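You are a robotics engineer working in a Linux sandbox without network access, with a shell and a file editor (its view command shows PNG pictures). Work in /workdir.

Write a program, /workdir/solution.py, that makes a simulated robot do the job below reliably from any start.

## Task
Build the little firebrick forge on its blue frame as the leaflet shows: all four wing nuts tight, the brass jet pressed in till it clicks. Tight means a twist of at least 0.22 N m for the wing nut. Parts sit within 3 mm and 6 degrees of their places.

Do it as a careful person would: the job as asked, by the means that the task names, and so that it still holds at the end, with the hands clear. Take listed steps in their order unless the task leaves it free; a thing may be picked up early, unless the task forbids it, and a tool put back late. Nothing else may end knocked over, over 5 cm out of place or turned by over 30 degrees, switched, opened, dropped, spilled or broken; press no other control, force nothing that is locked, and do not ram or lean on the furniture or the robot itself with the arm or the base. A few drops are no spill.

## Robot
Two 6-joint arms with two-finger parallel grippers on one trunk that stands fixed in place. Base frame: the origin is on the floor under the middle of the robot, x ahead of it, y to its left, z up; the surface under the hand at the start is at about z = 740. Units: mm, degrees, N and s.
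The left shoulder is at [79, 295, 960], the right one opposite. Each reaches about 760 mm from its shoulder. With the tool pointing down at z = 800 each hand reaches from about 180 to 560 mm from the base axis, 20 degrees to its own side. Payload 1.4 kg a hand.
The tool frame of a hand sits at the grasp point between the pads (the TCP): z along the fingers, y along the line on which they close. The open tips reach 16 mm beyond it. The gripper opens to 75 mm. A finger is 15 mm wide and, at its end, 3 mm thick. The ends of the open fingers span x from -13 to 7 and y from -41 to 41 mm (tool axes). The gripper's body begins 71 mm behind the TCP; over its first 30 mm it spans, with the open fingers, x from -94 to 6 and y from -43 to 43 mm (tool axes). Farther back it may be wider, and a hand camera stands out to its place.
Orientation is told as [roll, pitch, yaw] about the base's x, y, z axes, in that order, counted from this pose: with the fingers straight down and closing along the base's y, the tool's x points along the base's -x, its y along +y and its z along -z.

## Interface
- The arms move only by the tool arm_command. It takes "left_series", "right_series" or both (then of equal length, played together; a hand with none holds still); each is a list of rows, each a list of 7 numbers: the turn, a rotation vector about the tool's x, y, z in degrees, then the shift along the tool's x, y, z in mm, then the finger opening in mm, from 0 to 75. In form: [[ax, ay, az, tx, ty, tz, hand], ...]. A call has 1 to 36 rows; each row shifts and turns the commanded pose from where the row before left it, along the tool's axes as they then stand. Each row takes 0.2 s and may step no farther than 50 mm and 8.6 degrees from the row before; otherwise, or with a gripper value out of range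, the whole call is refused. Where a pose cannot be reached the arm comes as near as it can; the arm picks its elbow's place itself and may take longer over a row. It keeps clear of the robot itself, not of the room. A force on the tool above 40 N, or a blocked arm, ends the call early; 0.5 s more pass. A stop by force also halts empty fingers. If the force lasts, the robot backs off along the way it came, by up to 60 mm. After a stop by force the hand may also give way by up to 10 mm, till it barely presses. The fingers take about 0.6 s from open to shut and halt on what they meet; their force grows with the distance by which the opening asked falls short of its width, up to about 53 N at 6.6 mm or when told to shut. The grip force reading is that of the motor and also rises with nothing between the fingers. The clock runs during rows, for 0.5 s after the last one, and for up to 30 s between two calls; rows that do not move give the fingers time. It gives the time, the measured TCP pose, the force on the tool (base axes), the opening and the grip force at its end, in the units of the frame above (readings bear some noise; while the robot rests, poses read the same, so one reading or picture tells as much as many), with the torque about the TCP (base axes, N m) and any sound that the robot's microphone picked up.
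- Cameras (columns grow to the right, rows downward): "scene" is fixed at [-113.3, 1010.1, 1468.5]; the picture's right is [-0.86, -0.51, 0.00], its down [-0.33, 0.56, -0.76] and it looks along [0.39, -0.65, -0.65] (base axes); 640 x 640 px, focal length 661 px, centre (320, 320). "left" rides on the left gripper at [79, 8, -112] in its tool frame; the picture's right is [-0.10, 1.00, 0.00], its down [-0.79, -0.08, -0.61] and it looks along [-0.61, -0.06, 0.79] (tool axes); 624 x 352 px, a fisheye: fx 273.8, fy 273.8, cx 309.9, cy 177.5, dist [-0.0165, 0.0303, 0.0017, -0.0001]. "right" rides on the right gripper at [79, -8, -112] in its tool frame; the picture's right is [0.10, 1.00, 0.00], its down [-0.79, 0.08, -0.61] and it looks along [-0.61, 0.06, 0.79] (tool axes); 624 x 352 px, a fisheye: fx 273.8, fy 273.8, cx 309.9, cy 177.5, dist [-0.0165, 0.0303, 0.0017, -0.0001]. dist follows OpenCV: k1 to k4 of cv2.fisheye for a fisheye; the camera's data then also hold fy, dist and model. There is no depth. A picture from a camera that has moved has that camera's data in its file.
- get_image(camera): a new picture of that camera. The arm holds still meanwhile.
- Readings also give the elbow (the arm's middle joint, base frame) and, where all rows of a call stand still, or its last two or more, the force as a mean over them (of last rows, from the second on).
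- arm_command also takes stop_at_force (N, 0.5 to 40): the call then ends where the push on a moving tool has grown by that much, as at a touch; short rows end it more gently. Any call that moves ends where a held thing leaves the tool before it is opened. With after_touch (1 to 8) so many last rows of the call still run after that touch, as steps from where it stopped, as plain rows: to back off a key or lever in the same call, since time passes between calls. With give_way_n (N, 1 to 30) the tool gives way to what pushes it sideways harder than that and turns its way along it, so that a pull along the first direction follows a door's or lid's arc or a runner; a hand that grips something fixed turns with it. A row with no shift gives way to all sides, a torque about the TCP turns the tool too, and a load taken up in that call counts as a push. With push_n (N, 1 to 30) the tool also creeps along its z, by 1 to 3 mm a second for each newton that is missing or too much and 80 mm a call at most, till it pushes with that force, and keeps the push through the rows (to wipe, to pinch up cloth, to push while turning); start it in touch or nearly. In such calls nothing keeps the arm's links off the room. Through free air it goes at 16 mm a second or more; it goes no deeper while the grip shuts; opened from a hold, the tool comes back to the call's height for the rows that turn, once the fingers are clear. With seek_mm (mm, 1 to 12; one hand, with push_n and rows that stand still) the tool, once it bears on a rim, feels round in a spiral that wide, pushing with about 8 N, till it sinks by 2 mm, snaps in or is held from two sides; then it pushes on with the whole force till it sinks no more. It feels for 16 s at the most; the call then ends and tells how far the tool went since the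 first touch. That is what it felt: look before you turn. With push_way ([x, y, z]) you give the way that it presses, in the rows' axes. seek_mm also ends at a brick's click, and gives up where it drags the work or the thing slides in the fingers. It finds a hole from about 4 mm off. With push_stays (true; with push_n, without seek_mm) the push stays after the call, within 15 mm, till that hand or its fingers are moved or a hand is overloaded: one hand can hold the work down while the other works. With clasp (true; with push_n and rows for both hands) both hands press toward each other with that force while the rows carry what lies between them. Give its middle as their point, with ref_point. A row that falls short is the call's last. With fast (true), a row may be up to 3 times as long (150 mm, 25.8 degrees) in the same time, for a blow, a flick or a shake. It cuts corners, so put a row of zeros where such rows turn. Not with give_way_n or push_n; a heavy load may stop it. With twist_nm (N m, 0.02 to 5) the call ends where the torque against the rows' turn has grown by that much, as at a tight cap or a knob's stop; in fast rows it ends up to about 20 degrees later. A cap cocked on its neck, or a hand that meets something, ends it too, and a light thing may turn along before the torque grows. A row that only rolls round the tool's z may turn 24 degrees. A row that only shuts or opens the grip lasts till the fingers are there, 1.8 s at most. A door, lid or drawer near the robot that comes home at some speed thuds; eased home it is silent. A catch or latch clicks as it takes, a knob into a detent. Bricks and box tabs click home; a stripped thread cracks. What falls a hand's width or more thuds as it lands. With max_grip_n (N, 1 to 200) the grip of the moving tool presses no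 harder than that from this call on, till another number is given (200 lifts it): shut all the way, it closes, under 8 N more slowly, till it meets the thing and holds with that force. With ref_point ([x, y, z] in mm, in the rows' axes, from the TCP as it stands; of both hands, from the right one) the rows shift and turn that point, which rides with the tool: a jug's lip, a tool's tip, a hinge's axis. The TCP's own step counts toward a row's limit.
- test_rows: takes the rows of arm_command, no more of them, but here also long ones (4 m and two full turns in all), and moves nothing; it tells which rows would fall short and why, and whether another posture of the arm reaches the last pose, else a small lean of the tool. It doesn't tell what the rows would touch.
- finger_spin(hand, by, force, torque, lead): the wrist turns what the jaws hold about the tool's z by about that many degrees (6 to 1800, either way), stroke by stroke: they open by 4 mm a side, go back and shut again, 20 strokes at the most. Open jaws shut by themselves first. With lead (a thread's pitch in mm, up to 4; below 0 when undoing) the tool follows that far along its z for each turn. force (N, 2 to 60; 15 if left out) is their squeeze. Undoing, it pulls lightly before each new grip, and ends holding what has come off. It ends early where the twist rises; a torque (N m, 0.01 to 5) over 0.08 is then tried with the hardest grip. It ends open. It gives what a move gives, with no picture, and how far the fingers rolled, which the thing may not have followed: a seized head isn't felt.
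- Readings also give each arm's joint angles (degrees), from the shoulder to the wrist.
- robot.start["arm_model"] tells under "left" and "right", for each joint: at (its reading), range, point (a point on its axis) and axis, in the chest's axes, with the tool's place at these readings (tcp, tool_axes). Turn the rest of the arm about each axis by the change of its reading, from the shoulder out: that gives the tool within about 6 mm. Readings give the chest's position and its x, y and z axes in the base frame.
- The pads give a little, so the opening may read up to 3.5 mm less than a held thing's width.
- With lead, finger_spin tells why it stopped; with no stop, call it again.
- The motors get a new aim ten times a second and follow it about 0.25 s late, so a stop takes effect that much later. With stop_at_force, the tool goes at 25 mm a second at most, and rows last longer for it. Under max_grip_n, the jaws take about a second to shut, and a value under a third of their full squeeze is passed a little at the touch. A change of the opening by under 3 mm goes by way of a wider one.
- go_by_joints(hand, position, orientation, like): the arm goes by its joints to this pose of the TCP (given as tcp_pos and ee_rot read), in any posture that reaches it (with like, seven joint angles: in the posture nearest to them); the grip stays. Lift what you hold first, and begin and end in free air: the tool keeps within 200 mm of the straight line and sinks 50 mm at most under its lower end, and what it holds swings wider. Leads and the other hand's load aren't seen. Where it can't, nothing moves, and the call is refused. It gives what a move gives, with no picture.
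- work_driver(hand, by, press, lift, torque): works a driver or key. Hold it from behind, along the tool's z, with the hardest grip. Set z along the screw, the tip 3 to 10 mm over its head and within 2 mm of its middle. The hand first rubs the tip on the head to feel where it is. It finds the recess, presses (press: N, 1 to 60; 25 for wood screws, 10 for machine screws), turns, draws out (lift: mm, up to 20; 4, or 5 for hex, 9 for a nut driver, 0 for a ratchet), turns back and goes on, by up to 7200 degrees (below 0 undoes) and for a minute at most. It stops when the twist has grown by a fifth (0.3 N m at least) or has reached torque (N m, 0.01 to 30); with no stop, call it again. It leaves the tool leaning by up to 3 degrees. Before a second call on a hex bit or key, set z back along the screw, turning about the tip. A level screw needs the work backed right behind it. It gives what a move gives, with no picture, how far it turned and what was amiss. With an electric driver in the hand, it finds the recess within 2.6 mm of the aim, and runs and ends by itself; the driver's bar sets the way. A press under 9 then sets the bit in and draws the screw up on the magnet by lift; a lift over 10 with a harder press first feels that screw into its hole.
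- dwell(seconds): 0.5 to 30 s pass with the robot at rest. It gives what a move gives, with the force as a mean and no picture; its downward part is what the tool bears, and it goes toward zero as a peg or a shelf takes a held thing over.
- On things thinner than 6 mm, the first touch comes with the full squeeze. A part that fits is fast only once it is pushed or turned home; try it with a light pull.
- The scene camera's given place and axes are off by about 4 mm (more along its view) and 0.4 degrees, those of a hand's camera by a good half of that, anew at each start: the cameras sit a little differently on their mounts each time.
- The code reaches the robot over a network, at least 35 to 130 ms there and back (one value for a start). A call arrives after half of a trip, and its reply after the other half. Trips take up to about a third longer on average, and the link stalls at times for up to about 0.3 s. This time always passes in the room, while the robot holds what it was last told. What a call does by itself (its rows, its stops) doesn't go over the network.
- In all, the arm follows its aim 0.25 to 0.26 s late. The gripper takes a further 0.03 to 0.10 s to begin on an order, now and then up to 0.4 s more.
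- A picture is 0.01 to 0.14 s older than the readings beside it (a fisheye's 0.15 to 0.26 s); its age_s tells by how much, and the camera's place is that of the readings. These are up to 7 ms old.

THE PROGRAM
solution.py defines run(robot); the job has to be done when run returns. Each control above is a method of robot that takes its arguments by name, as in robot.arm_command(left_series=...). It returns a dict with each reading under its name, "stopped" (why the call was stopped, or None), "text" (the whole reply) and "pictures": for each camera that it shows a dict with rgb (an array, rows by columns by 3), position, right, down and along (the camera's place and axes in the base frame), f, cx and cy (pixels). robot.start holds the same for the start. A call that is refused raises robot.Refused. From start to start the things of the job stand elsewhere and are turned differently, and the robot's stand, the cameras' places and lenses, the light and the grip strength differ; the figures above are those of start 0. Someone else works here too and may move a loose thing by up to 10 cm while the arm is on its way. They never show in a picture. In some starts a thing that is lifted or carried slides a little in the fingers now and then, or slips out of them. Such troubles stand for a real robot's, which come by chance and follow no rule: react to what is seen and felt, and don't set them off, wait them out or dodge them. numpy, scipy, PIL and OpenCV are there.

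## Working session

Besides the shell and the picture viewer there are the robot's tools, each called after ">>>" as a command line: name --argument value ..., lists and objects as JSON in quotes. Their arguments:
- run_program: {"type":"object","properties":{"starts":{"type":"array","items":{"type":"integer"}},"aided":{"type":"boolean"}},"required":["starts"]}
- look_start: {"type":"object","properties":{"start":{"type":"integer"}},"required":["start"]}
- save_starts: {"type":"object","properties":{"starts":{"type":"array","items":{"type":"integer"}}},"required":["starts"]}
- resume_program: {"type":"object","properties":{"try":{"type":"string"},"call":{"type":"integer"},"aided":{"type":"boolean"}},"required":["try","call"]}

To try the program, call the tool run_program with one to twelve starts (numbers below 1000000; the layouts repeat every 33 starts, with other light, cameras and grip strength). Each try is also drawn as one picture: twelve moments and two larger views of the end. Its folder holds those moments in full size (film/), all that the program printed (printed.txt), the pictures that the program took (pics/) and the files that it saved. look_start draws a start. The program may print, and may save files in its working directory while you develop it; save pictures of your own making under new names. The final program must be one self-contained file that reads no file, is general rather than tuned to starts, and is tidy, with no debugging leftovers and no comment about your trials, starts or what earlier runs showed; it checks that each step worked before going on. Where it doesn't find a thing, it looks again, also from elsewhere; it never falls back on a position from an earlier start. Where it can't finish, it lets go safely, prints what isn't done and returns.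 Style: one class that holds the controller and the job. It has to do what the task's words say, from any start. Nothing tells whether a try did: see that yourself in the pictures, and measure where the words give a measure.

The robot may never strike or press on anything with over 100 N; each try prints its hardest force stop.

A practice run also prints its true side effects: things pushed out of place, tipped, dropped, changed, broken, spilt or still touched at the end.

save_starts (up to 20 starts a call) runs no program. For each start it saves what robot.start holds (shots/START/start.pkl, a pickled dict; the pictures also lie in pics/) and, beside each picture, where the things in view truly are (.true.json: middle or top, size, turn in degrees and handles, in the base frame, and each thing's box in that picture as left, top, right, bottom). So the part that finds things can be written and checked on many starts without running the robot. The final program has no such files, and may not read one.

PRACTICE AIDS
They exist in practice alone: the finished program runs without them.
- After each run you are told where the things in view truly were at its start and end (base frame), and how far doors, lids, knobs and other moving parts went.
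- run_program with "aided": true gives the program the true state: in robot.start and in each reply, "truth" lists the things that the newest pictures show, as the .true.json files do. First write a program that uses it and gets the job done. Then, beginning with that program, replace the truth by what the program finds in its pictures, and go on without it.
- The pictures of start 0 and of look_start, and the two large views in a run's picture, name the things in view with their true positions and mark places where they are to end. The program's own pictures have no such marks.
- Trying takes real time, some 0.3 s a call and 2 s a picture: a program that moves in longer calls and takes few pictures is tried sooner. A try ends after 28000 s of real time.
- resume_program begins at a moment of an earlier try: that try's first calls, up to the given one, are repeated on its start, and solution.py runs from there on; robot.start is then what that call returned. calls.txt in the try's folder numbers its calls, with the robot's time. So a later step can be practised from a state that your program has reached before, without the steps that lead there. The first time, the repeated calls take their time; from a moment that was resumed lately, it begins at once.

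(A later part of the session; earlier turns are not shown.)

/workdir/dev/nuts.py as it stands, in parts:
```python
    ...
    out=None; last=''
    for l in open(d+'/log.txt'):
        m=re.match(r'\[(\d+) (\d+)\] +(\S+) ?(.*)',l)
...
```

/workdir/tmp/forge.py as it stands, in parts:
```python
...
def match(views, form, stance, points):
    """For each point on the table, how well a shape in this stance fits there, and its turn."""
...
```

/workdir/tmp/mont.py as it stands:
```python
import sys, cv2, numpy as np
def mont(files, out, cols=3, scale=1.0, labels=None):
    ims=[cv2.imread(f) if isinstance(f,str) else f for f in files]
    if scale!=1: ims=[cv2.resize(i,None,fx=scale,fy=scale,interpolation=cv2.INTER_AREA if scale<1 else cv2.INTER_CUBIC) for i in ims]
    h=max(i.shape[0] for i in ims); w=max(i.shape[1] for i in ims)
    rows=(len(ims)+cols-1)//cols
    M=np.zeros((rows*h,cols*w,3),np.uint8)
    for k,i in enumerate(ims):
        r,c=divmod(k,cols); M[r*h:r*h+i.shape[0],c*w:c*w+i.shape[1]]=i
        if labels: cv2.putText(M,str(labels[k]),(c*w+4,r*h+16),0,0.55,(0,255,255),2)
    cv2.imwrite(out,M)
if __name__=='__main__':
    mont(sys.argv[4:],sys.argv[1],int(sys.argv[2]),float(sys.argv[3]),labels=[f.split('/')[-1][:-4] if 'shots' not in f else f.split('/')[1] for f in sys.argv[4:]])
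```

>>> run_program --starts '[132,133,134,135,136,137]' --aided true

```text
start 132: the program ran to its end; ended at 956 s after 696 calls; force stops 0; side effects: none; picture: runs/048_start132/film.png
truly, at the start (base frame, mm): forge frame middle [450.0, 185.0, 822.0], turned -97.0 degrees; flat firebrick middle [299.0, 342.0, 756.0], turned -4.0 degrees; flat firebrick middle [479.0, 352.0, 756.0], turned 2.0 degrees; flat firebrick middle [291.0, 456.0, 756.0], turned 0.0 degrees; flat firebrick middle [485.0, 437.0, 756.0], turned 1.0 degrees; flat firebrick middle [295.0, 641.0, 756.0], turned -37.0 degrees; bored firebrick middle [455.0, 597.0, 756.0], turned -53.0 degrees; long firebrick middle [470.0, 5.0, 768.0], turned -91.0 degrees; clamp bar middle [237.0, 178.0, 745.0], turned -102.0 degrees; long firebrick middle [658.0, -92.0, 768.0], turned -102.0 degrees; clamp bar middle [301.0, 168.0, 745.0], turned -89.0 degrees; short firebrick middle [666.0, 16.0, 768.0], turned 56.0 degrees; burner nozzle middle [234.0, -286.0, 763.0], turned 97.0 degrees; burner pipe middle [311.0, -144.0, 796.0], turned -88.0 degrees; air bell middle [275.0, -69.0, 765.0], turned -64.0 degrees; wing nut middle [513.0, 49.0, 749.0], turned -1.0 degrees
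truly, at the end (base frame, mm): forge frame middle [407.0, 21.0, 822.0], turned -88.0 degrees; flat firebrick middle [299.0, 342.0, 756.0], turned -4.0 degrees; flat firebrick middle [430.0, 231.0, 756.0], turned 0.0 degrees; flat firebrick middle [230.0, 530.0, 756.0], turned 90.0 degrees; flat firebrick middle [485.0, 437.0, 756.0], turned 1.0 degrees; flat firebrick middle [295.0, 641.0, 756.0], turned -37.0 degrees; bored firebrick middle [455.0, 597.0, 756.0], turned -53.0 degrees; long firebrick middle [468.0, -191.0, 768.0], turned -79.0 degrees; clamp bar middle [237.0, 178.0, 745.0], turned -102.0 degrees; long firebrick middle [407.0, -365.0, 768.0], turned -90.0 degrees; clamp bar middle [301.0, 168.0, 745.0], turned -89.0 degrees; short firebrick middle [502.0, -265.0, 768.0], turned 12.0 degrees; burner pipe middle [311.0, -144.0, 796.0], turned -88.0 degrees; air bell middle [355.0, 482.0, 765.0], turned 20.0 degrees; wing nut middle [353.0, 536.0, 749.0], turned -140.0 degrees; wing nut middle [435.0, -264.0, 749.0], turned -179.0 degrees

start 133: the program ran to its end; ended at 943 s after 691 calls; force stops 0; side effects: bf nozzle on the floor; picture: runs/048_start133/film.png
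truly, at the start (base frame, mm): forge frame middle [479.0, -22.0, 822.0], turned -94.0 degrees; flat firebrick middle [403.0, 138.0, 756.0], turned -8.0 degrees; flat firebrick middle [668.0, 4.0, 756.0], turned 91.0 degrees; flat firebrick middle [335.0, 240.0, 756.0], turned 19.0 degrees; flat firebrick middle [597.0, 160.0, 756.0], turned 10.0 degrees; flat firebrick middle [403.0, 401.0, 756.0], turned -131.0 degrees; bored firebrick middle [568.0, 315.0, 756.0], turned 108.0 degrees; long firebrick middle [559.0, -201.0, 768.0], turned -100.0 degrees; clamp bar middle [282.0, -65.0, 745.0], turned -102.0 degrees; long firebrick middle [547.0, -287.0, 768.0], turned -94.0 degrees; clamp bar middle [348.0, -30.0, 745.0], turned -89.0 degrees; short firebrick middle [753.0, -292.0, 768.0], turned -130.0 degrees; burner nozzle middle [318.0, -501.0, 763.0], turned 127.0 degrees; burner pipe middle [420.0, -361.0, 796.0], turned -89.0 degrees; air bell middle [504.0, -435.0, 765.0], turned 52.0 degrees; wing nut middle [331.0, -209.0, 749.0], turned 54.0 degrees
truly, at the end (base frame, mm): forge frame middle [418.0, -11.0, 822.0], turned -91.0 degrees; flat firebrick middle [329.0, 531.0, 756.0], turned 28.0 degrees; flat firebrick middle [692.0, -18.0, 756.0], turned 85.0 degrees; flat firebrick middle [335.0, 240.0, 756.0], turned 19.0 degrees; flat firebrick middle [597.0, 160.0, 756.0], turned 10.0 degrees; flat firebrick middle [403.0, 401.0, 756.0], turned -131.0 degrees; bored firebrick middle [568.0, 315.0, 756.0], turned 108.0 degrees; long firebrick middle [559.0, -201.0, 768.0], turned -100.0 degrees; clamp bar middle [254.0, -18.0, 745.0], turned -90.0 degrees; long firebrick middle [547.0, -287.0, 768.0], turned -94.0 degrees; clamp bar middle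 [327.0, 452.0, 745.0], turned 30.0 degrees; short firebrick middle [386.0, -472.0, 768.0], turned 120.0 degrees; burner pipe middle [455.0, -488.0, 750.0], turned 31.0 degrees; air bell middle [478.0, -389.0, 765.0], turned 53.0 degrees; wing nut middle [320.0, -210.0, 749.0], turned 39.0 degrees; wing nut middle [400.0, -266.0, 749.0], turned -57.0 degrees

start 134: the program ran to its end; ended at 983 s after 649 calls; force stops 0; side effects: none; picture: runs/048_start134/film.png
truly, at the start (base frame, mm): forge frame middle [476.0, 150.0, 822.0], turned -94.0 degrees; flat firebrick middle [275.0, 367.0, 756.0], turned -4.0 degrees; flat firebrick middle [456.0, 337.0, 756.0], turned 23.0 degrees; flat firebrick middle [276.0, 471.0, 756.0], turned -8.0 degrees; flat firebrick middle [479.0, 455.0, 756.0], turned 1.0 degrees; flat firebrick middle [284.0, 622.0, 756.0], turned -102.0 degrees; bored firebrick middle [501.0, 633.0, 756.0], turned 22.0 degrees; long firebrick middle [445.0, -24.0, 768.0], turned -97.0 degrees; clamp bar middle [230.0, 148.0, 745.0], turned 77.0 degrees; long firebrick middle [599.0, -113.0, 768.0], turned -105.0 degrees; clamp bar middle [320.0, 187.0, 745.0], turned -101.0 degrees; short firebrick middle [340.0, -253.0, 768.0], turned 40.0 degrees; burner nozzle middle [280.0, -62.0, 763.0], turned 123.0 degrees; burner pipe middle [424.0, -168.0, 796.0], turned -87.0 degrees; air bell middle [434.0, -258.0, 765.0], turned 85.0 degrees; wing nut middle [353.0, -104.0, 749.0], turned -94.0 degrees
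truly, at the end (base frame, mm): forge frame middle [419.0, 34.0, 822.0], turned -88.0 degrees; flat firebrick middle [275.0, 367.0, 756.0], turned -4.0 degrees; flat firebrick middle [455.0, 328.0, 756.0], turned 17.0 degrees; flat firebrick middle [276.0, 471.0, 756.0], turned -8.0 degrees; flat firebrick middle [484.0, 466.0, 756.0], turned 4.0 degrees; flat firebrick middle [228.0, 700.0, 756.0], turned -99.0 degrees; bored firebrick middle [501.0, 633.0, 756.0], turned 22.0 degrees; long firebrick middle [599.0, 235.0, 768.0], turned -3.0 degrees; clamp bar middle [230.0, 148.0, 745.0], turned 77.0 degrees; long firebrick middle [428.0, -368.0, 768.0], turned -90.0 degrees; clamp bar middle [379.0, 180.0, 745.0], turned 0.0 degrees; short firebrick middle [340.0, -253.0, 768.0], turned 40.0 degrees; burner nozzle middle [495.0, 336.0, 795.0], turned 79.0 degrees; burner pipe middle [424.0, -168.0, 796.0], turned -87.0 degrees; air bell middle [434.0, -258.0, 765.0], turned 85.0 degrees; wing nut middle [353.0, -104.0, 749.0], turned -94.0 degrees

start 135: the program ran to its end; ended at 1266 s after 803 calls; force stops 0; side effects: none; picture: runs/048_start135/film.png
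truly, at the start (base frame, mm): forge frame middle [494.0, 139.0, 822.0], turned -95.0 degrees; flat firebrick middle [275.0, 308.0, 756.0], turned 3.0 degrees; flat firebrick middle [480.0, 288.0, 756.0], turned 1.0 degrees; flat firebrick middle [282.0, 388.0, 756.0], turned -2.0 degrees; flat firebrick middle [486.0, 381.0, 756.0], turned 4.0 degrees; flat firebrick middle [319.0, 561.0, 756.0], turned -31.0 degrees; bored firebrick middle [519.0, 543.0, 756.0], turned -71.0 degrees; long firebrick middle [331.0, -26.0, 768.0], turned 98.0 degrees; clamp bar middle [238.0, 150.0, 745.0], turned 73.0 degrees; long firebrick middle [653.0, -103.0, 768.0], turned 41.0 degrees; clamp bar middle [314.0, 119.0, 745.0], turned 96.0 degrees; short firebrick middle [496.0, -242.0, 768.0], turned 84.0 degrees; burner nozzle middle [507.0, -67.0, 763.0], turned -36.0 degrees; burner pipe middle [295.0, -176.0, 796.0], turned -76.0 degrees; air bell middle [425.0, -173.0, 765.0], turned 120.0 degrees; wing nut middle [481.0, -335.0, 749.0], turned -169.0 degrees
truly, at the end (base frame, mm): forge frame middle [367.0, 35.0, 822.0], turned -89.0 degrees; flat firebrick middle [506.0, 275.0, 788.0], turned 0.0 degrees; flat firebrick middle [483.0, 266.0, 756.0], turned -23.0 degrees; flat firebrick middle [278.0, 389.0, 756.0], turned -2.0 degrees; flat firebrick middle [486.0, 381.0, 756.0], turned 4.0 degrees; flat firebrick middle [319.0, 561.0, 756.0], turned -31.0 degrees; bored firebrick middle [519.0, 543.0, 756.0], turned -71.0 degrees; long firebrick middle [613.0, -378.0, 768.0], turned 114.0 degrees; clamp bar middle [238.0, 150.0, 745.0], turned 73.0 degrees; long firebrick middle [653.0, -103.0, 768.0], turned 41.0 degrees; clamp bar middle [353.0, -248.0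, 745.0], turned 0.0 degrees; short firebrick middle [508.0, -224.0, 768.0], turned 0.0 degrees; burner nozzle middle [507.0, -67.0, 763.0], turned -36.0 degrees; burner pipe middle [295.0, -176.0, 796.0], turned -76.0 degrees; air bell middle [402.0, 447.0, 765.0], turned -70.0 degrees; wing nut middle [431.0, -347.0, 749.0], turned 0.0 degrees
CRASH SystemError('wall clock')

start 136: the program ran to its end; ended at 763 s after 535 calls; force stops 0; side effects: bf pegs tipped; picture: runs/048_start136/film.png
truly, at the start (base frame, mm): forge frame middle [494.0, -2.0, 822.0], turned -1.0 degrees; flat firebrick middle [327.0, 168.0, 756.0], turned 3.0 degrees; flat firebrick middle [507.0, 150.0, 756.0], turned 0.0 degrees; flat firebrick middle [363.0, 289.0, 756.0], turned 23.0 degrees; flat firebrick middle [581.0, 283.0, 756.0], turned -6.0 degrees; flat firebrick middle [399.0, 488.0, 756.0], turned -15.0 degrees; bored firebrick middle [554.0, 451.0, 756.0], turned -67.0 degrees; long firebrick middle [514.0, -162.0, 768.0], turned -103.0 degrees; clamp bar middle [272.0, 20.0, 745.0], turned -85.0 degrees; long firebrick middle [450.0, -304.0, 768.0], turned 180.0 degrees; clamp bar middle [333.0, 14.0, 745.0], turned 93.0 degrees; short firebrick middle [610.0, -454.0, 768.0], turned 101.0 degrees; burner nozzle middle [667.0, -98.0, 763.0], turned -112.0 degrees; burner pipe middle [375.0, -182.0, 796.0], turned -73.0 degrees; air bell middle [664.0, -217.0, 765.0], turned 135.0 degrees; wing nut middle [608.0, -301.0, 749.0], turned -160.0 degrees
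truly, at the end (base frame, mm): forge frame middle [395.0, -6.0, 822.0], turned -1.0 degrees; flat firebrick middle [327.0, 167.0, 756.0], turned 3.0 degrees; flat firebrick middle [504.0, 203.0, 756.0], turned 0.0 degrees; flat firebrick middle [363.0, 289.0, 756.0], turned 23.0 degrees; flat firebrick middle [581.0, 283.0, 756.0], turned -6.0 degrees; flat firebrick middle [399.0, 488.0, 756.0], turned -15.0 degrees; bored firebrick middle [554.0, 451.0, 756.0], turned -67.0 degrees; long firebrick middle [514.0, -162.0, 768.0], turned -103.0 degrees; clamp bar middle [279.0, 549.0, 745.0], turned 60.0 degrees; long firebrick middle [450.0, -304.0, 768.0], turned 180.0 degrees; clamp bar middle [377.0, 375.0, 745.0], turned -179.0 degrees; short firebrick middle [639.0, -324.0, 759.0], turned 174.0 degrees; burner nozzle middle [311.0, -517.0, 763.0], turned -16.0 degrees; burner pipe middle [348.0, -110.0, 769.0], turned -141.0 degrees; air bell middle [664.0, -217.0, 765.0], turned 135.0 degrees; wing nut middle [354.0, -320.0, 749.0], turned 173.0 degrees

start 137: the program ran to its end; ended at 69 s after 42 calls; force stops 0; side effects: none; picture: runs/048_start137/film.png
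truly, at the start (base frame, mm): forge frame middle [480.0, 174.0, 822.0], turned 91.0 degrees; flat firebrick middle [292.0, 355.0, 756.0], turned 4.0 degrees; flat firebrick middle [512.0, 352.0, 756.0], turned 178.0 degrees; flat firebrick middle [303.0, 452.0, 756.0], turned -3.0 degrees; flat firebrick middle [516.0, 445.0, 756.0], turned 14.0 degrees; flat firebrick middle [300.0, 597.0, 756.0], turned 52.0 degrees; bored firebrick middle [468.0, 628.0, 756.0], turned -139.0 degrees; long firebrick middle [464.0, 26.0, 768.0], turned -89.0 degrees; clamp bar middle [226.0, 182.0, 745.0], turned -93.0 degrees; long firebrick middle [485.0, -271.0, 768.0], turned -90.0 degrees; clamp bar middle [318.0, 173.0, 745.0], turned -85.0 degrees; short firebrick middle [621.0, 11.0, 768.0], turned 157.0 degrees; burner nozzle middle [549.0, -115.0, 763.0], turned -72.0 degrees; burner pipe middle [353.0, -142.0, 796.0], turned -76.0 degrees; air bell middle [413.0, -49.0, 765.0], turned -52.0 degrees; wing nut middle [224.0, -208.0, 749.0], turned 15.0 degrees
truly, at the end (base frame, mm): forge frame middle [480.0, 174.0, 822.0], turned 91.0 degrees; flat firebrick middle [292.0, 355.0, 756.0], turned 4.0 degrees; flat firebrick middle [512.0, 352.0, 756.0], turned 178.0 degrees; flat firebrick middle [303.0, 452.0, 756.0], turned -3.0 degrees; flat firebrick middle [516.0, 445.0, 756.0], turned 14.0 degrees; flat firebrick middle [300.0, 597.0, 756.0], turned 52.0 degrees; bored firebrick middle [468.0, 628.0, 756.0], turned -139.0 degrees; long firebrick middle [464.0, 26.0, 768.0], turned -89.0 degrees; clamp bar middle [226.0, 182.0, 745.0], turned -93.0 degrees; long firebrick middle [485.0, -271.0, 768.0], turned -90.0 degrees; clamp bar middle [318.0, 173.0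, 745.0], turned -85.0 degrees; short firebrick middle [621.0, 11.0, 768.0], turned 157.0 degrees; burner nozzle middle [549.0, -115.0, 763.0], turned -72.0 degrees; burner pipe middle [353.0, -142.0, 796.0], turned -76.0 degrees; air bell middle [413.0, -49.0, 765.0], turned -52.0 degrees; wing nut middle [224.0, -208.0, 749.0], turned 15.0 degrees
CRASH Setback('gave up')
```

```bash
cd /workdir; cat > dev/dr.py <<'E'
# dr.py RUN : one line per drop test
import sys,re,glob
for d in sorted(glob.glob(f'/workdir/runs/{sys.argv[1]}*')):
    print('==',d[-12:]); o=''
    for l in open(d+'/log.txt'):
        m=re.match(r'\[(\d+) (\d+)\] (\S+) ?(.*)',l)
        if not m:
            if 'Error' in l: o+=' '+l.strip()[:80]
            continue
        n,w,r=m[1],m[3],m[4].replace('[',' ').replace(']',' ').split()
        if w=='DROP': print(o); o=f'{n} {r[0]} h{float(r[3])-740:.0f}:'
        elif w=='TEST' and r[0]=='park': print(o); o=f'{n} parkjet:'
        elif w=='SEARCH': o+=' s' if not o.endswith('s') else 's'
        elif w=='FOUND': o+=f' {n}:{r[0]} z{float(r[3])-740:.0f} L{float(r[4]):.0f}'
        elif w=='PARK': o+=f' P({r[0]} {float(r[-3]):.0f}>{float(r[-1]):.0f})'
        elif w=='SETBACK': o+=f' !{n} '+' '.join(r[2:])[:28]+';'
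        elif w=='LOST' and int(r[1])<9: o+=f' lost({r[0]})'
        elif w in('GOT','FAILED'): o+=' '+w
    print(o)
E
python dev/dr.py 048 | cut -c1-330
```

```text
== 048_start132
 P(long 0>0) P(long 0>0) P(jet 0>0) P(nut 0>0) !104 frame did not get to its pla; GOT
135 long h141: ss 146:long z0 L1 !148 long is not where it was; GOT
163 long h167: ss 174:long z56 L179 !174 way to bring a long to its p; lost(nut) ss 186:nut z0 L0 !186 way to bring a long to its p; !192 way to bring a long to its p; !198 way to bring a long to its p; FAILED GOT TypeError: 'NoneType' object is not subscriptable GOT
236 nut h85: ss 247:nut z0 L0 GOT
258 nut h148: ssss 273:nut z0 L0 P(nut 0>0) GOT GOT
326 jet h87: ss 339:jet z8 L92 P(jet 92>90) ss 364:jet z8 L94 GOT
381 jet h112: ss 392:jet z12 L96 GOT ss 417:jet z8 L90 GOT
428 bell h96: ss 441:bell z14 L76 P(bell 76>74) ss 466:bell z15 L76 P(bell 76>0) GOT
502 bell h121: lost(nut) ss 517:bell z15 L76 ss 521:nut z12 L128 P(flat 0>0) !536 way to bring a bell to its p; lost(nut) ssss 552:nut z5 L72 P(bell 76>0) !562 bell is not in the hand; ss 573:bell z15 L76 P(bell 76>0) GOT P(short 0>0) GOT
661 short h102: ss 672:short z56 L179 !672 way to bring a short to its ; !678 way to bring a short to its ; !684 way to bring a short to its ; !690 way to bring a short to its ; FAILED
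== 048_start133
 P(flat 0>0) P(bar 0>0) P(flat 0>0) !65 flat is not in the hand; P(bar 0>0) P(flat 0>0) !108 flat is not where it was; P(flat 0>0) !116 flat is not where it was; lost(flat) P(flat 0>0) !126 flat is not where it was; P(flat 0>0) !134 flat is not where it was; FAILED P(short 0>0) GOT
170 short h75: lost(flat) sssssss !195 to be found; FAILED ss 205:short z-1 L0 GOT
221 nut h94: ss 232:nut z0 L0 GOT
244 nut h64: ss 255:nut z0 L0 GOT GOT
290 pipe h91: ss 301:pipe z10 L91 P(nut 0>0) !303 nut is not where it was; lost(nut) lost(nut) ss 318:nut z7 L94 s 321:nut z0 L0 P(pipe 91>90) ss 343:pipe z8 L88 P(pipe 88>90) ss 366:pipe z11 L91 P(pipe 91>90) ss 389:pipe z8 L89 P(bell 0>0) P(pipe 90>90) ss 431:pipe z8 L89 P(pipe 89>90) ss 454:pipe z7 L88 P(pipe 88>0) GOT
495 pipe h119: sss 508:pipe z10 L90 P(pipe 90>90) ss 530:pipe z8 L91 !530 way to bring a pipe to its p; lost(nut) ss 542:nut z0 L0 !542 way to bring a pipe to its p; !548 way to bring a pipe to its p; !554 way to bring a pipe to its p; FAILED GOT
573 nozzle h113: ss 584:nozzle z0 L0 GOT
594 nozzle h200: sssssss !615 to be found; FAILED GOT
635 bar h223: ss 646:bar z0 L0 GOT
656 bar h217: ss 668:bar z0 L0 GOT
== 048_start134
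 P(long 0>0) P(long 0>0) P(nut 0>0) P(nut 0>0) P(nut 0>0)
133 parkjet: P(jet 0>0)
152 parkjet: P(jet 0>0) ss 182:jet z5 L85 GOT ss 209:jet z6 L89 GOT
218 long h93: ss 229:long z3 L23 GOT
241 long h155: lost(nut) ss 254:long z19 L90 sss 260:nut z0 L0 P(long 90>26) !266 long is not in the hand; ss 277:long z18 L90 P(long 90>21) ss 307:long z56 L180 !307 way to bring a long to its p; !313 way to bring a long to its p; !319 way to bring a long to its p; FAILED GOT
336 bar h144: ss 347:bar z0 L0 GOT
358 bar h187: ss 369:bar z0 L0 GOT GOT
403 nut h51: ss 415:nut z0 L0 GOT
430 nut h50: ss 441:nut z0 L0 GOT GOT
471 nozzle h98: ss 483:nozzle z13 L75 P(nozzle 75>73) ss 509:nozzle z14 L75 P(nozzle 75>73) ss 537:nozzle z13 L76 P(nozzle 76>0) !550 nozzle is not in the hand; ss 562:nozzle z14 L76 P(nozzle 76>12) ss 588:nozzle z0 L0 GOT
600 nozzle h132: lost(flat) sssssss !623 to be found; FAILED sssssss !643 to be found; FAILED
== 048_start135
 P(long 0>0) !24 long is not where it was; P(long 0>0) P(jet 0>0) P(bar 0>0) GOT
108 long h144: ss 119:long z67 L138 !119 way to bring a long to its p; lost(nut) ss 131:nut z0 L0 !131 way to bring a long to its p; !137 way to bring a long to its p; !143 way to bring a long to its p; FAILED GOT
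159 flat h129: lost(long) ss 173:long z18 L89 !176 flat is not where it was; lost(nut) ss 189:nut z10 L118 !192 flat is not where it was; !200 flat is not where it was; !208 flat is not where it was; FAILED P(short 0>0) !223 short is not in the hand; ss 234:short z-0 L0 P(long 90>21) ss 259:long z0 L0 P(short 0>0) P(nut 119>123)
369 nut h75: ss 380:nut z0 L0 GOT
392 nut h170: lost(flat) ssss 411:flat z48 L63 ss 415:nut z0 L0 GOT GOT
445 jet h137: ss 456:jet z10 L96 P(jet 96>90) ss 489:jet z9 L95 P(jet 95>90) !501 hand does not get down to th; lost(flat) ssssss 525:flat z22 L52 P(jet 97>90) ss 562:jet z12 L97 P(flat 0>0) P(jet 97>90) ss 610:jet z10 L95 GOT
627 jet h139: ss 638:jet z8 L96 GOT ss 666:jet z8 L90 GOT
679 bell h178: lost(flat) ssssss 700:flat z32 L85 sss 709:bell z14 L76 P(bell 76>10) ss 741:bell z0 L0 GOT
753 bell h128: lost(nut) ss 766:bell z0 L0 sssssss 780:nut z0 L0 GOT if time.time() > s.limit: raise SystemError('wall clock') SystemError: wall clock
== 048_start136
 P(nut 0>0) P(bar 0>0) P(bar 0>0) GOT
106 flat h165: ssss 121:flat z17 L14 GOT
130 flat h186: ss 141:flat z18 L13 GOT GOT
171 short h94: ss 182:short z19 L90 P(short 90>21) !192 short is not in the hand; lost(nut) ss 205:short z18 L90 ss 209:nut z0 L0 !209 way to bring a short to its ; !215 way to bring a short to its ; !221 way to bring a short to its ; FAILED GOT
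244 nut h142: !253 nut is not where it was; !261 nut is not where it was; !269 nut is not where it was; !277 nut is not where it was; FAILED GOT
297 pipe h100: ssssss 321:pipe z9 L90 !321 way to bring a pipe to its p; lost(rest) lost(nut) lost(pipe) ss 339:pipe z4 L89 ss 343:nut z10 L120 !343 way to bring a pipe to its p; lost(pipe) sssssss !367 to be found; FAILED GOT
385 nozzle h152: ss 398:nozzle z0 L0 GOT
411 nozzle h64: sss 426:nozzle z13 L76 P(nozzle 76>0) GOT GOT
481 bar h187: ss 492:bar z0 L0 GOT
503 bar h186: ss 514:bar z0 L1 GOT
== 048_start137
 sssssss !36 to be found;
```

```bash
cd /workdir
grep -v "see " runs/048_start137/log.txt | grep "^\[2[0-4] " | tail -32 | cut -c1-100; echo; awk -F'[][ ]' '$2>=55 && $2<=120' runs/048_start133/log.txt | grep -v "inhand\|settle" | cut -c1-170 | head -60
```

```text
[21 21] candidate long [460.  26.] 0.00 0.62
[21 21] confirm long [460.  26.] 0.87
[21 21] candidate short [622.  11.] 158.82 0.69
[21 21] confirm short [622.  11.] 0.88
[21 21] candidate bar [316. 176.] 91.67 0.82
[21 21] confirm bar [316. 176.] 0.89
[21 21] candidate bar [223. 188.] 83.33 0.76
[21 21] confirm bar [223. 188.] 0.85
[21 21]   see
[21 21]   see
[21 21]   see
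[21 21] candidate bell [412. -49.] 0.00 0.74
[21 21] confirm bell [412. -49.] 0.86
[21 21] candidate nozzle [ 550. -115.] 0.00 0.67
[21 21] confirm nozzle [ 550. -115.] 0.83
[21 21] candidate pipe [ 352. -142.] 0.00 0.54
[21 21] confirm pipe [ 352. -142.] 0.85
[21 21] candidate rest [ 322. -148.] 12.50 0.53
[21 21] confirm rest [ 322. -148.] 0.78
[21 21] candidate jet [202. 131.] 0.00 0.28
[21 21] confirm jet [202. 131.] 0.50
[21 21] candidate nut [ 352. -217.] 20.00 0.68
[21 21] confirm nut [ 352. -217.] 0.83
[21 21] candidate nut [ 220. -208.] 20.00 0.67
[21 21] confirm nut [ 220. -208.] 0.87
[21 21] candidate nut [ 289. -214.] 160.00 0.60
[21 21] confirm nut [ 289. -214.] 0.84
[21 21] candidate nut [ 250. -298.] 100.00 0.59
[21 21] confirm nut [ 250. -298.] 0.86
[21 21] SEARCH jet [ 400. -200.  740.]
[24 48]   see
[24 48] SEARCH jet [ 400. -200.  740.]

[55 97]   released 40.50
[56 97]   see bar 209 0.88 0.98
[56 97] PARK flat [478. 280.] -51.83 0.03 -> 0.00
[56 97] PICK flat left [661.9  71.6 771.8] tilt 46 [59.8 -0.  20. ] [-15.6  74.5  42.2  22.6 -28.  -30.7]
[57 102]   excess [-0.2  1.6 -2.6  1.9 -0.1 -0.5]
[58 103]   then [-0.1  1.1 -1.   0.7 -0.1 -0.4]
[59 103]   see frame 329 0.85 0.74 flat 307 0.82 0.99
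[65 109]   grip 0.00
[65 109] SETBACK site the flat is not in the hand
[69 112]   see ~ frame 328 0.72 0.73 ~ flat! 191 0.21 0.50
[72 114]   see frame 331 0.72 0.86 ~ flat! 89 0.26 0.61
[72 114] SITE [420. -10.] -90.00 []
[72 114] CHECKPOINT frame 00:25:52 30
[74 121]   see ~ flat! 119 0.36 0.47 frame 263 0.84 0.87
[76 124]   see ~ flat! 192 0.16 0.62 frame 297 0.76 0.84
[77 126]   carry [-0.9  0.7 -3.6] [-0.2 -0.8 -0.2] [36.0, 36.0]
[79 128]   grip [7.5, 7.2]
[80 130]   carry [-2.6 -0.3 -1.9] [-3.6 -2.5 -3.1] [7.5, 7.5]
[81 133]   carry [-0.6 -0.7 -0.3] [-3.8 -4.3 -1.2] [7.5, 7.5]
[82 134]   carry [-3.8 -1.5  2.7] [-7.6 -5.7  1.6] [7.5, 7.5]
[83 136]   carry [-5.6 -1.  -1.6] [-9.9 -5.6 -1.6] [7.5, 7.2]
[86 139]   see ~ flat! 54 0.22 0.18 frame 257 0.83 0.89
[87 139]   see ~ flat! 172 0.18 0.62 frame 299 0.74 0.85
[87 139]   frame off [ 2.5 -6.3  0. ] [-0. -0. -1.]
[87 139] PARK bar [253. -20.] 13.35 0.01 -> 0.00
[87 139] PICK bar right [277.5 -69.9 760.4] tilt 8 [-0.9  0.   4. ] [ 49.6  31.6 119.1  21.4   3.4  30.4]
[90 147]   see frame 251 0.64 0.77 ~ flat! 188 0.36 0.75 bar 223 0.81 0.89
[93 149]   see frame 224 0.79 0.79 ~ flat! 146 0.44 0.75 bar 211 0.82 0.79
[94 151]   grip 24.80
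[96 152]   see frame 245 0.64 0.79 ~ flat! 177 0.31 0.71 bar 174 0.78 0.91
[96 152] BRING [253. -20. 740.] [ 58.   34.8 113.5  24.5   3.8  34.5]
[98 154]   see frame 298 0.64 0.85 flat! 26 0.04 0.00 bar 176 0.85 0.92
[101 158]   see frame 281 0.72 0.86 bar 174 0.80 0.91
[104 162]   released 40.80
[105 162]   see frame 287 0.64 0.82 bar 229 0.86 0.95
[105 162] TEST flat 0
[105 162] FETCH flat -inf [14, 14]
[105 162] PARK flat [478. 280.] 10.67 0.09 -> 0.00
[105 162] PICK flat left [657.8  73.5 778.3] tilt 46 [59.8 -0.  26.5] [-15.5  73.7  42.6  23.4 -28.7 -31.6]
[108 172]   see frame 301 0.83 0.88 ~ flat! 222 0.26 0.49
[108 172] SETBACK flat the flat is not where it was
[111 173]   see frame 302 0.84 0.89 ~ flat! 219 0.22 0.43
[114 175]   see frame 330 0.75 0.82 ~ flat! 102 0.46 0.49 ~ flat! 138 0.36 0.80
[114 175] FETCH flat -inf [14, 14]
[114 175] PARK flat [478. 280.] 10.68 0.09 -> 0.00
[114 175] PICK flat left [657.7  72.3 778.3] tilt 46 [59.8 -0.  26.5] [-15.5  73.7  42.7  23.4 -28.7 -31.6]
[116 177]   see frame 300 0.84 0.86 ~ flat! 209 0.21 0.45
[116 177] SETBACK flat the flat is not where it was
[119 179]   see frame 298 0.84 0.89 ~ flat! 213 0.20 0.44
```

```bash
cd /workdir; grep -v "see " runs/048_start137/log.txt | sed -n '/SEARCH/,$p' | cut -c1-100 | awk '/confirm/{if($NF>0.4)print;next}1' | head -40; grep "candidate jet\|confirm jet" runs/04[345]_start71/log.txt; awk -F'[][ ]' '$2>=59 && $2<=65' runs/048_start133/log.txt | cut -c1-150;  python dev/ov.py 048_start133 1 3 59 69 108; cp tmp/m.png tmp/m1.png; python - <<'E'
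import sys; sys.path.insert(0,'/workdir/dev')
from lib import *
F=sorted(glob.glob('runs/048_start137/pics/*.png'))
print(len(F),F[-8:])
mont([cv2.imread(f)[::-1,::-1].copy() for f in F[-7:-1]],'tmp/m.png',3,1,list(range(6)))
E
```

```text
[21 21] SEARCH jet [ 400. -200.  740.]
[24 48]   see
[24 48] SEARCH jet [ 400. -200.  740.]
[26 50]   see
[26 50] candidate jet [ 593.2 -123.6] 260.00 0.22
[26 50] candidate jet [ 593.2 -123.6] 260.00 0.22
[26 50] confirm jet [614.9 -89.4] 0.50
[26 50] confirm jet [ 579.1 -114.6] 0.50
[26 50] confirm jet [614.9 -89.4] 0.50
[26 50] confirm jet [ 579.1 -114.6] 0.50
[26 50] SEARCH jet [ 490. -200.  740.]
[28 54] SEARCH jet [ 347.1 -127.2  740. ]
[30 57] SEARCH jet [ 372.2 -285.6  740. ]
[32 60] SEARCH jet [ 415. -181.  740.]
[34 62] candidate jet [ 511.1 -102. ] 240.00 0.25
[34 62] candidate jet [ 511.1 -102. ] 240.00 0.25
[34 62] SEARCH jet [ 415. -346.  740.]
[36 65] SETBACK site not to be found
Traceback (most recent call last):
  File "solution.py", line 2638, in run
    b.survey(); attempt(b.prepare_site,'site')
                ~~~~~~~^^^^^^^^^^^^^^^^^^^^^^^
  File "solution.py", line 2629, in attempt
    raise Setback('gave up')
<run_path>.Setback: gave up
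[21 21] candidate jet [202. 134.] 0.00 0.25
[21 21] confirm jet [202. 134.] 0.58
[59 103]   see frame 329 0.85 0.74 flat 307 0.82 0.99
[60 104]   settle 1 [-0.5 -0.9  1.1] 0.10
[64 108]   settle 3 [ 0.6 -0.4  1.7] -0.15
[65 109]   grip 0.00
[65 109] SETBACK site the flat is not in the hand
26 ['runs/048_start137/pics/031_right.png', 'runs/048_start137/pics/034_right.png', 'runs/048_start137/pics/036_right.png', 'runs/048_start137/pics/039_right.png', 'runs/048_start137/pics/041_right.png', 'runs/048_start137/pics/044_right.png', 'runs/048_start137/pics/047_left.png', 'runs/048_start137/pics/050_right.png']
```

View /workdir/tmp/m.png

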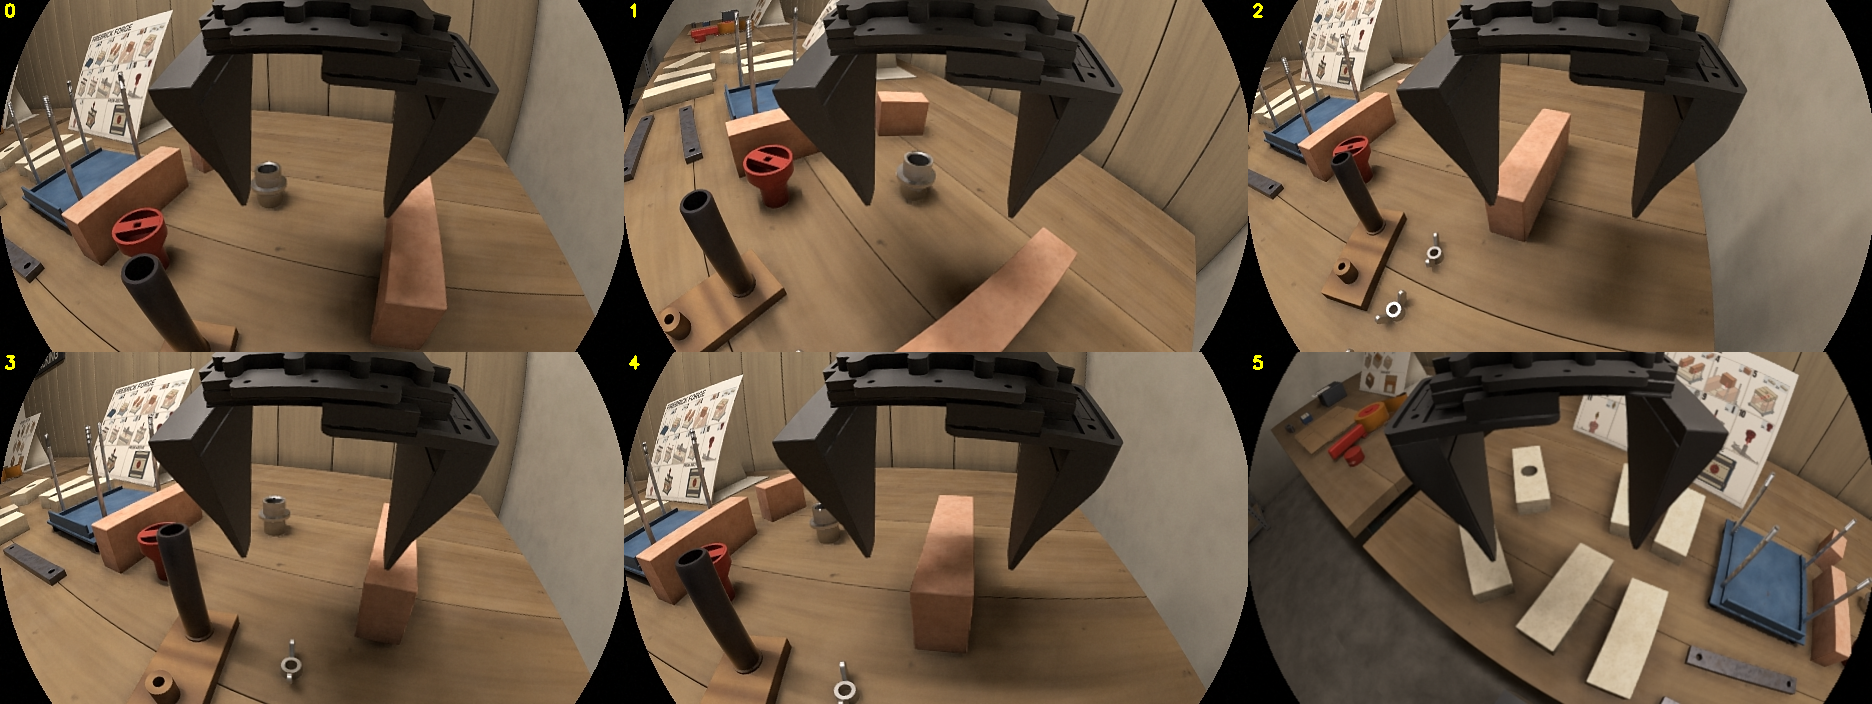

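View /workdir/tmp/m1.png

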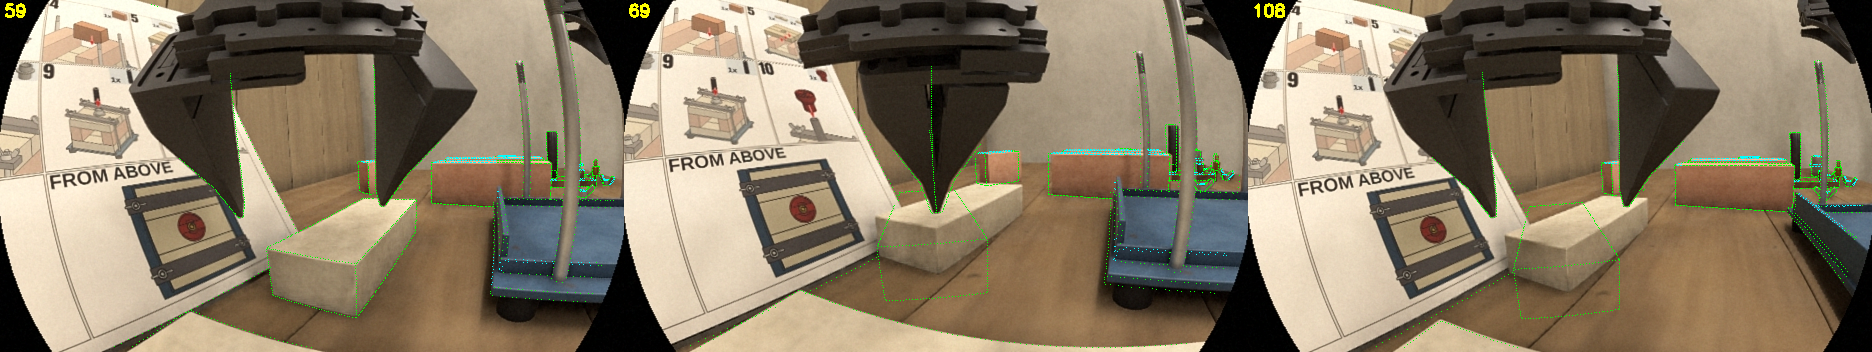

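```bash
cd /workdir; cat > dev/w.sh <<'E'
awk -F'[][ ]' "\$2>=$2 && \$2<=$3" /workdir/runs/$1/log.txt | grep -v "inhand\|confirm\|candidate\|CHECKPOINT" | cut -c1-${4:-150}
E
sh dev/w.sh 048_start132 90 104; sh dev/w.sh 048_start132 552 562;  sh dev/w.sh 048_start134 260 266; sh dev/w.sh 048_start134 537 550; sh dev/w.sh 048_start135 213 223; sh dev/w.sh 048_start136 182 192
```

```text
[92 151]   released 30.40
[93 151]   see nut 157 0.82 0.82
[95 157]   see frame 298 0.85 0.88
[97 161]   see frame 321 0.78 0.84
[98 163]   carry [-1.2  0.3  0.4] [ 0.3 -1.4 -1.4] [36.6, 35.7]
[98 163]   settle 0 [ 1.2 -0.3 -0.4] 0.03
[98 163]   settle 0 [-0.2  1.4  1.4] 0.06
[99 164]   grip [7.3, 7.3]
[100 166]   carry [10.4 -1.5 36.4] [-3.3 -3.  -8.7] [0.0, 7.3]
[103 170]   see frame 285 0.84 0.90
[104 170]   see frame 332 0.81 0.86
[104 170]   frame off [-157.   22.    0.] [ 0.  -0.  -4.8]
[104 170] SETBACK site the frame did not get to its place
[552 789]   see
[552 789] FOUND nut [181.5 439.9 744.7] 72.31
[552 789] FETCH bell -inf [7, 6]
[552 789] PARK bell [355. 480.] 15.10 76.25 -> 0.00
[552 789] PICK bell left [355.6 509.5 772.3] tilt 28 [ 4.7  0.  35.7] [ 52.8  36.7 120.7  20.5 -25.6 102. ]
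[554 795]   see ~ nut! 76 0.20 0.67 bell 342 0.82 0.99
[555 796]   settle 1 [-0.3  0.6 -1.6] 0.28
[557 797]   see ~ nut! 111 0.29 0.92 bell 338 0.83 1.00
[558 798]   settle 1 [1.2 1.5 0.5] -0.06
[560 802]   grip 46.10
[561 804] stop stopped in row 6 (left hand): the held thing left the tool; the commanded pose is now the measured one
[562 805] SETBACK bell the bell is not in the hand
[260 400]   see frame 130 0.84 0.73
[260 400] FOUND nut [424.2 377.3 740. ] 0.00
[260 400] FETCH long -inf [17, 14]
[260 400] PARK long [566.2 223.8] 20.39 90.04 -> 26.00
[260 400] PICK long left [485.1 231.9 780.7] tilt 30 [18.   7.8 28.5] [ -9.5  35.3 110.7   5.5   1.1   2.5]
[262 404]   see frame 315 0.84 0.90 long 229 0.88 0.88
[262 404]   settle 0 [ 0.4  1.6 -1.7] -0.28
[263 406]   settle 0 [1.9 1.  0.2] -0.35
[264 408]   grip 56.80
[265 410] stop stopped in row 7 (left hand): the held thing left the tool; the commanded pose is now the measured one
[266 411] SETBACK long the long is not in the hand
[537 788]   see
[537 788] FOUND nozzle [ 248.3 -167.5  753. ] 76.39
[537 788] FETCH nozzle -inf [12, 9]
[537 788] PARK nozzle [ 502. -295.] 15.40 76.39 -> 0.00
[537 788] PICK nozzle right [ 248.3 -139.5  767.7] tilt 36 [ 2.3  0.  17.6] [ 57.8  50.7 101.5  59.  -19.3  27.6]
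[540 804]   see frame 224 0.67 0.70 nozzle 298 0.52 0.57
[542 806]   settle 2 [ 0.8  1.6 -0. ] 0.11
[544 807]   see frame 291 0.73 0.79 nozzle 296 0.61 0.61
[544 807]   settle 0 [-0.9 -1.  -0.5] -0.14
[546 811]   grip 38.50
[548 813]   see frame 238 0.66 0.70 ? nozzle 268 0.65 0.68
[548 813] BRING [ 502. -295.  740.] [  9.1  36.8 113.4   0.9 -30.3 -42. ]
[549 817] stop stopped in row 8 (right hand): the held thing left the tool; the commanded pose is now the measured one
[550 818] SETBACK nozzle the nozzle is not in the hand
[214 329]   see frame 333 0.84 0.86 ~ flat! 96 0.38 0.86
[214 329] FAILED flat gave up
[214 329] TEST nut 0
[214 329] FETCH nut -inf [12, 6]
[214 329] PARK short [ 505. -220.] 24.59 0.16 -> 0.00
[214 329] PICK short right [ 497.3 -238.9  793.4] tilt 10 [-0.7 -0.  37. ] [ 8.3 45.6 84.1 46.6 11.8 72.6]
[217 337]   see frame 67 0.84 0.80 short 211 0.84 0.93
[218 338]   settle 1 [ 1.8  0.8 -1.6] 0.47
[220 340]   see frame 52 0.85 0.84 short 219 0.85 0.71
[220 340]   settle 0 [ 0.1  1.2 -0.8] 0.10
[221 341]   grip 37.40
[222 344] stop stopped in row 5 (right hand): the held thing left the tool; the commanded pose is now the measured one
[223 344] SETBACK nut the short is not in the hand
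[182 287]   see frame 257 0.84 0.84 ~ nut! 121 0.08 0.00
[182 287] FOUND short [ 637.7 -293.5  758.8] 89.83
[182 287] FETCH short -inf [38, 33]
[182 287] PARK short [ 627.  -436.3] 16.34 89.83 -> 21.00
[182 287] PICK short right [ 620.2 -316.   781.2] tilt 31 [ 2.   7.8 28. ] [  0.1  62.   60.1  32.1 -11.6 -23.8]
[184 299]   see ~ nut! 41 0.31 0.00 short 235 0.84 0.90
[185 300]   settle 1 [ 0.1  1.3 -2.3] 0.16
[187 302]   see ~ nut! 73 0.15 0.00 short 220 0.82 0.76
[187 302]   settle 0 [ 0.9  0.3 -0.1] -0.35
[188 303]   grip 55.50
[190 305]   see ~ nut! 124 0.28 0.00 short 196 0.86 0.87
[190 305] BRING [ 627.  -436.3  746.8] [ -2.8  63.3 101.1 -52.3 -23.   69.9]
[191 309] arm_command {'heard': 'thud'}
[191 309] stop stopped in row 15 (right hand): the held thing left the tool; the commanded pose is now the measured one
[192 310] SETBACK short the short is not in the hand
```

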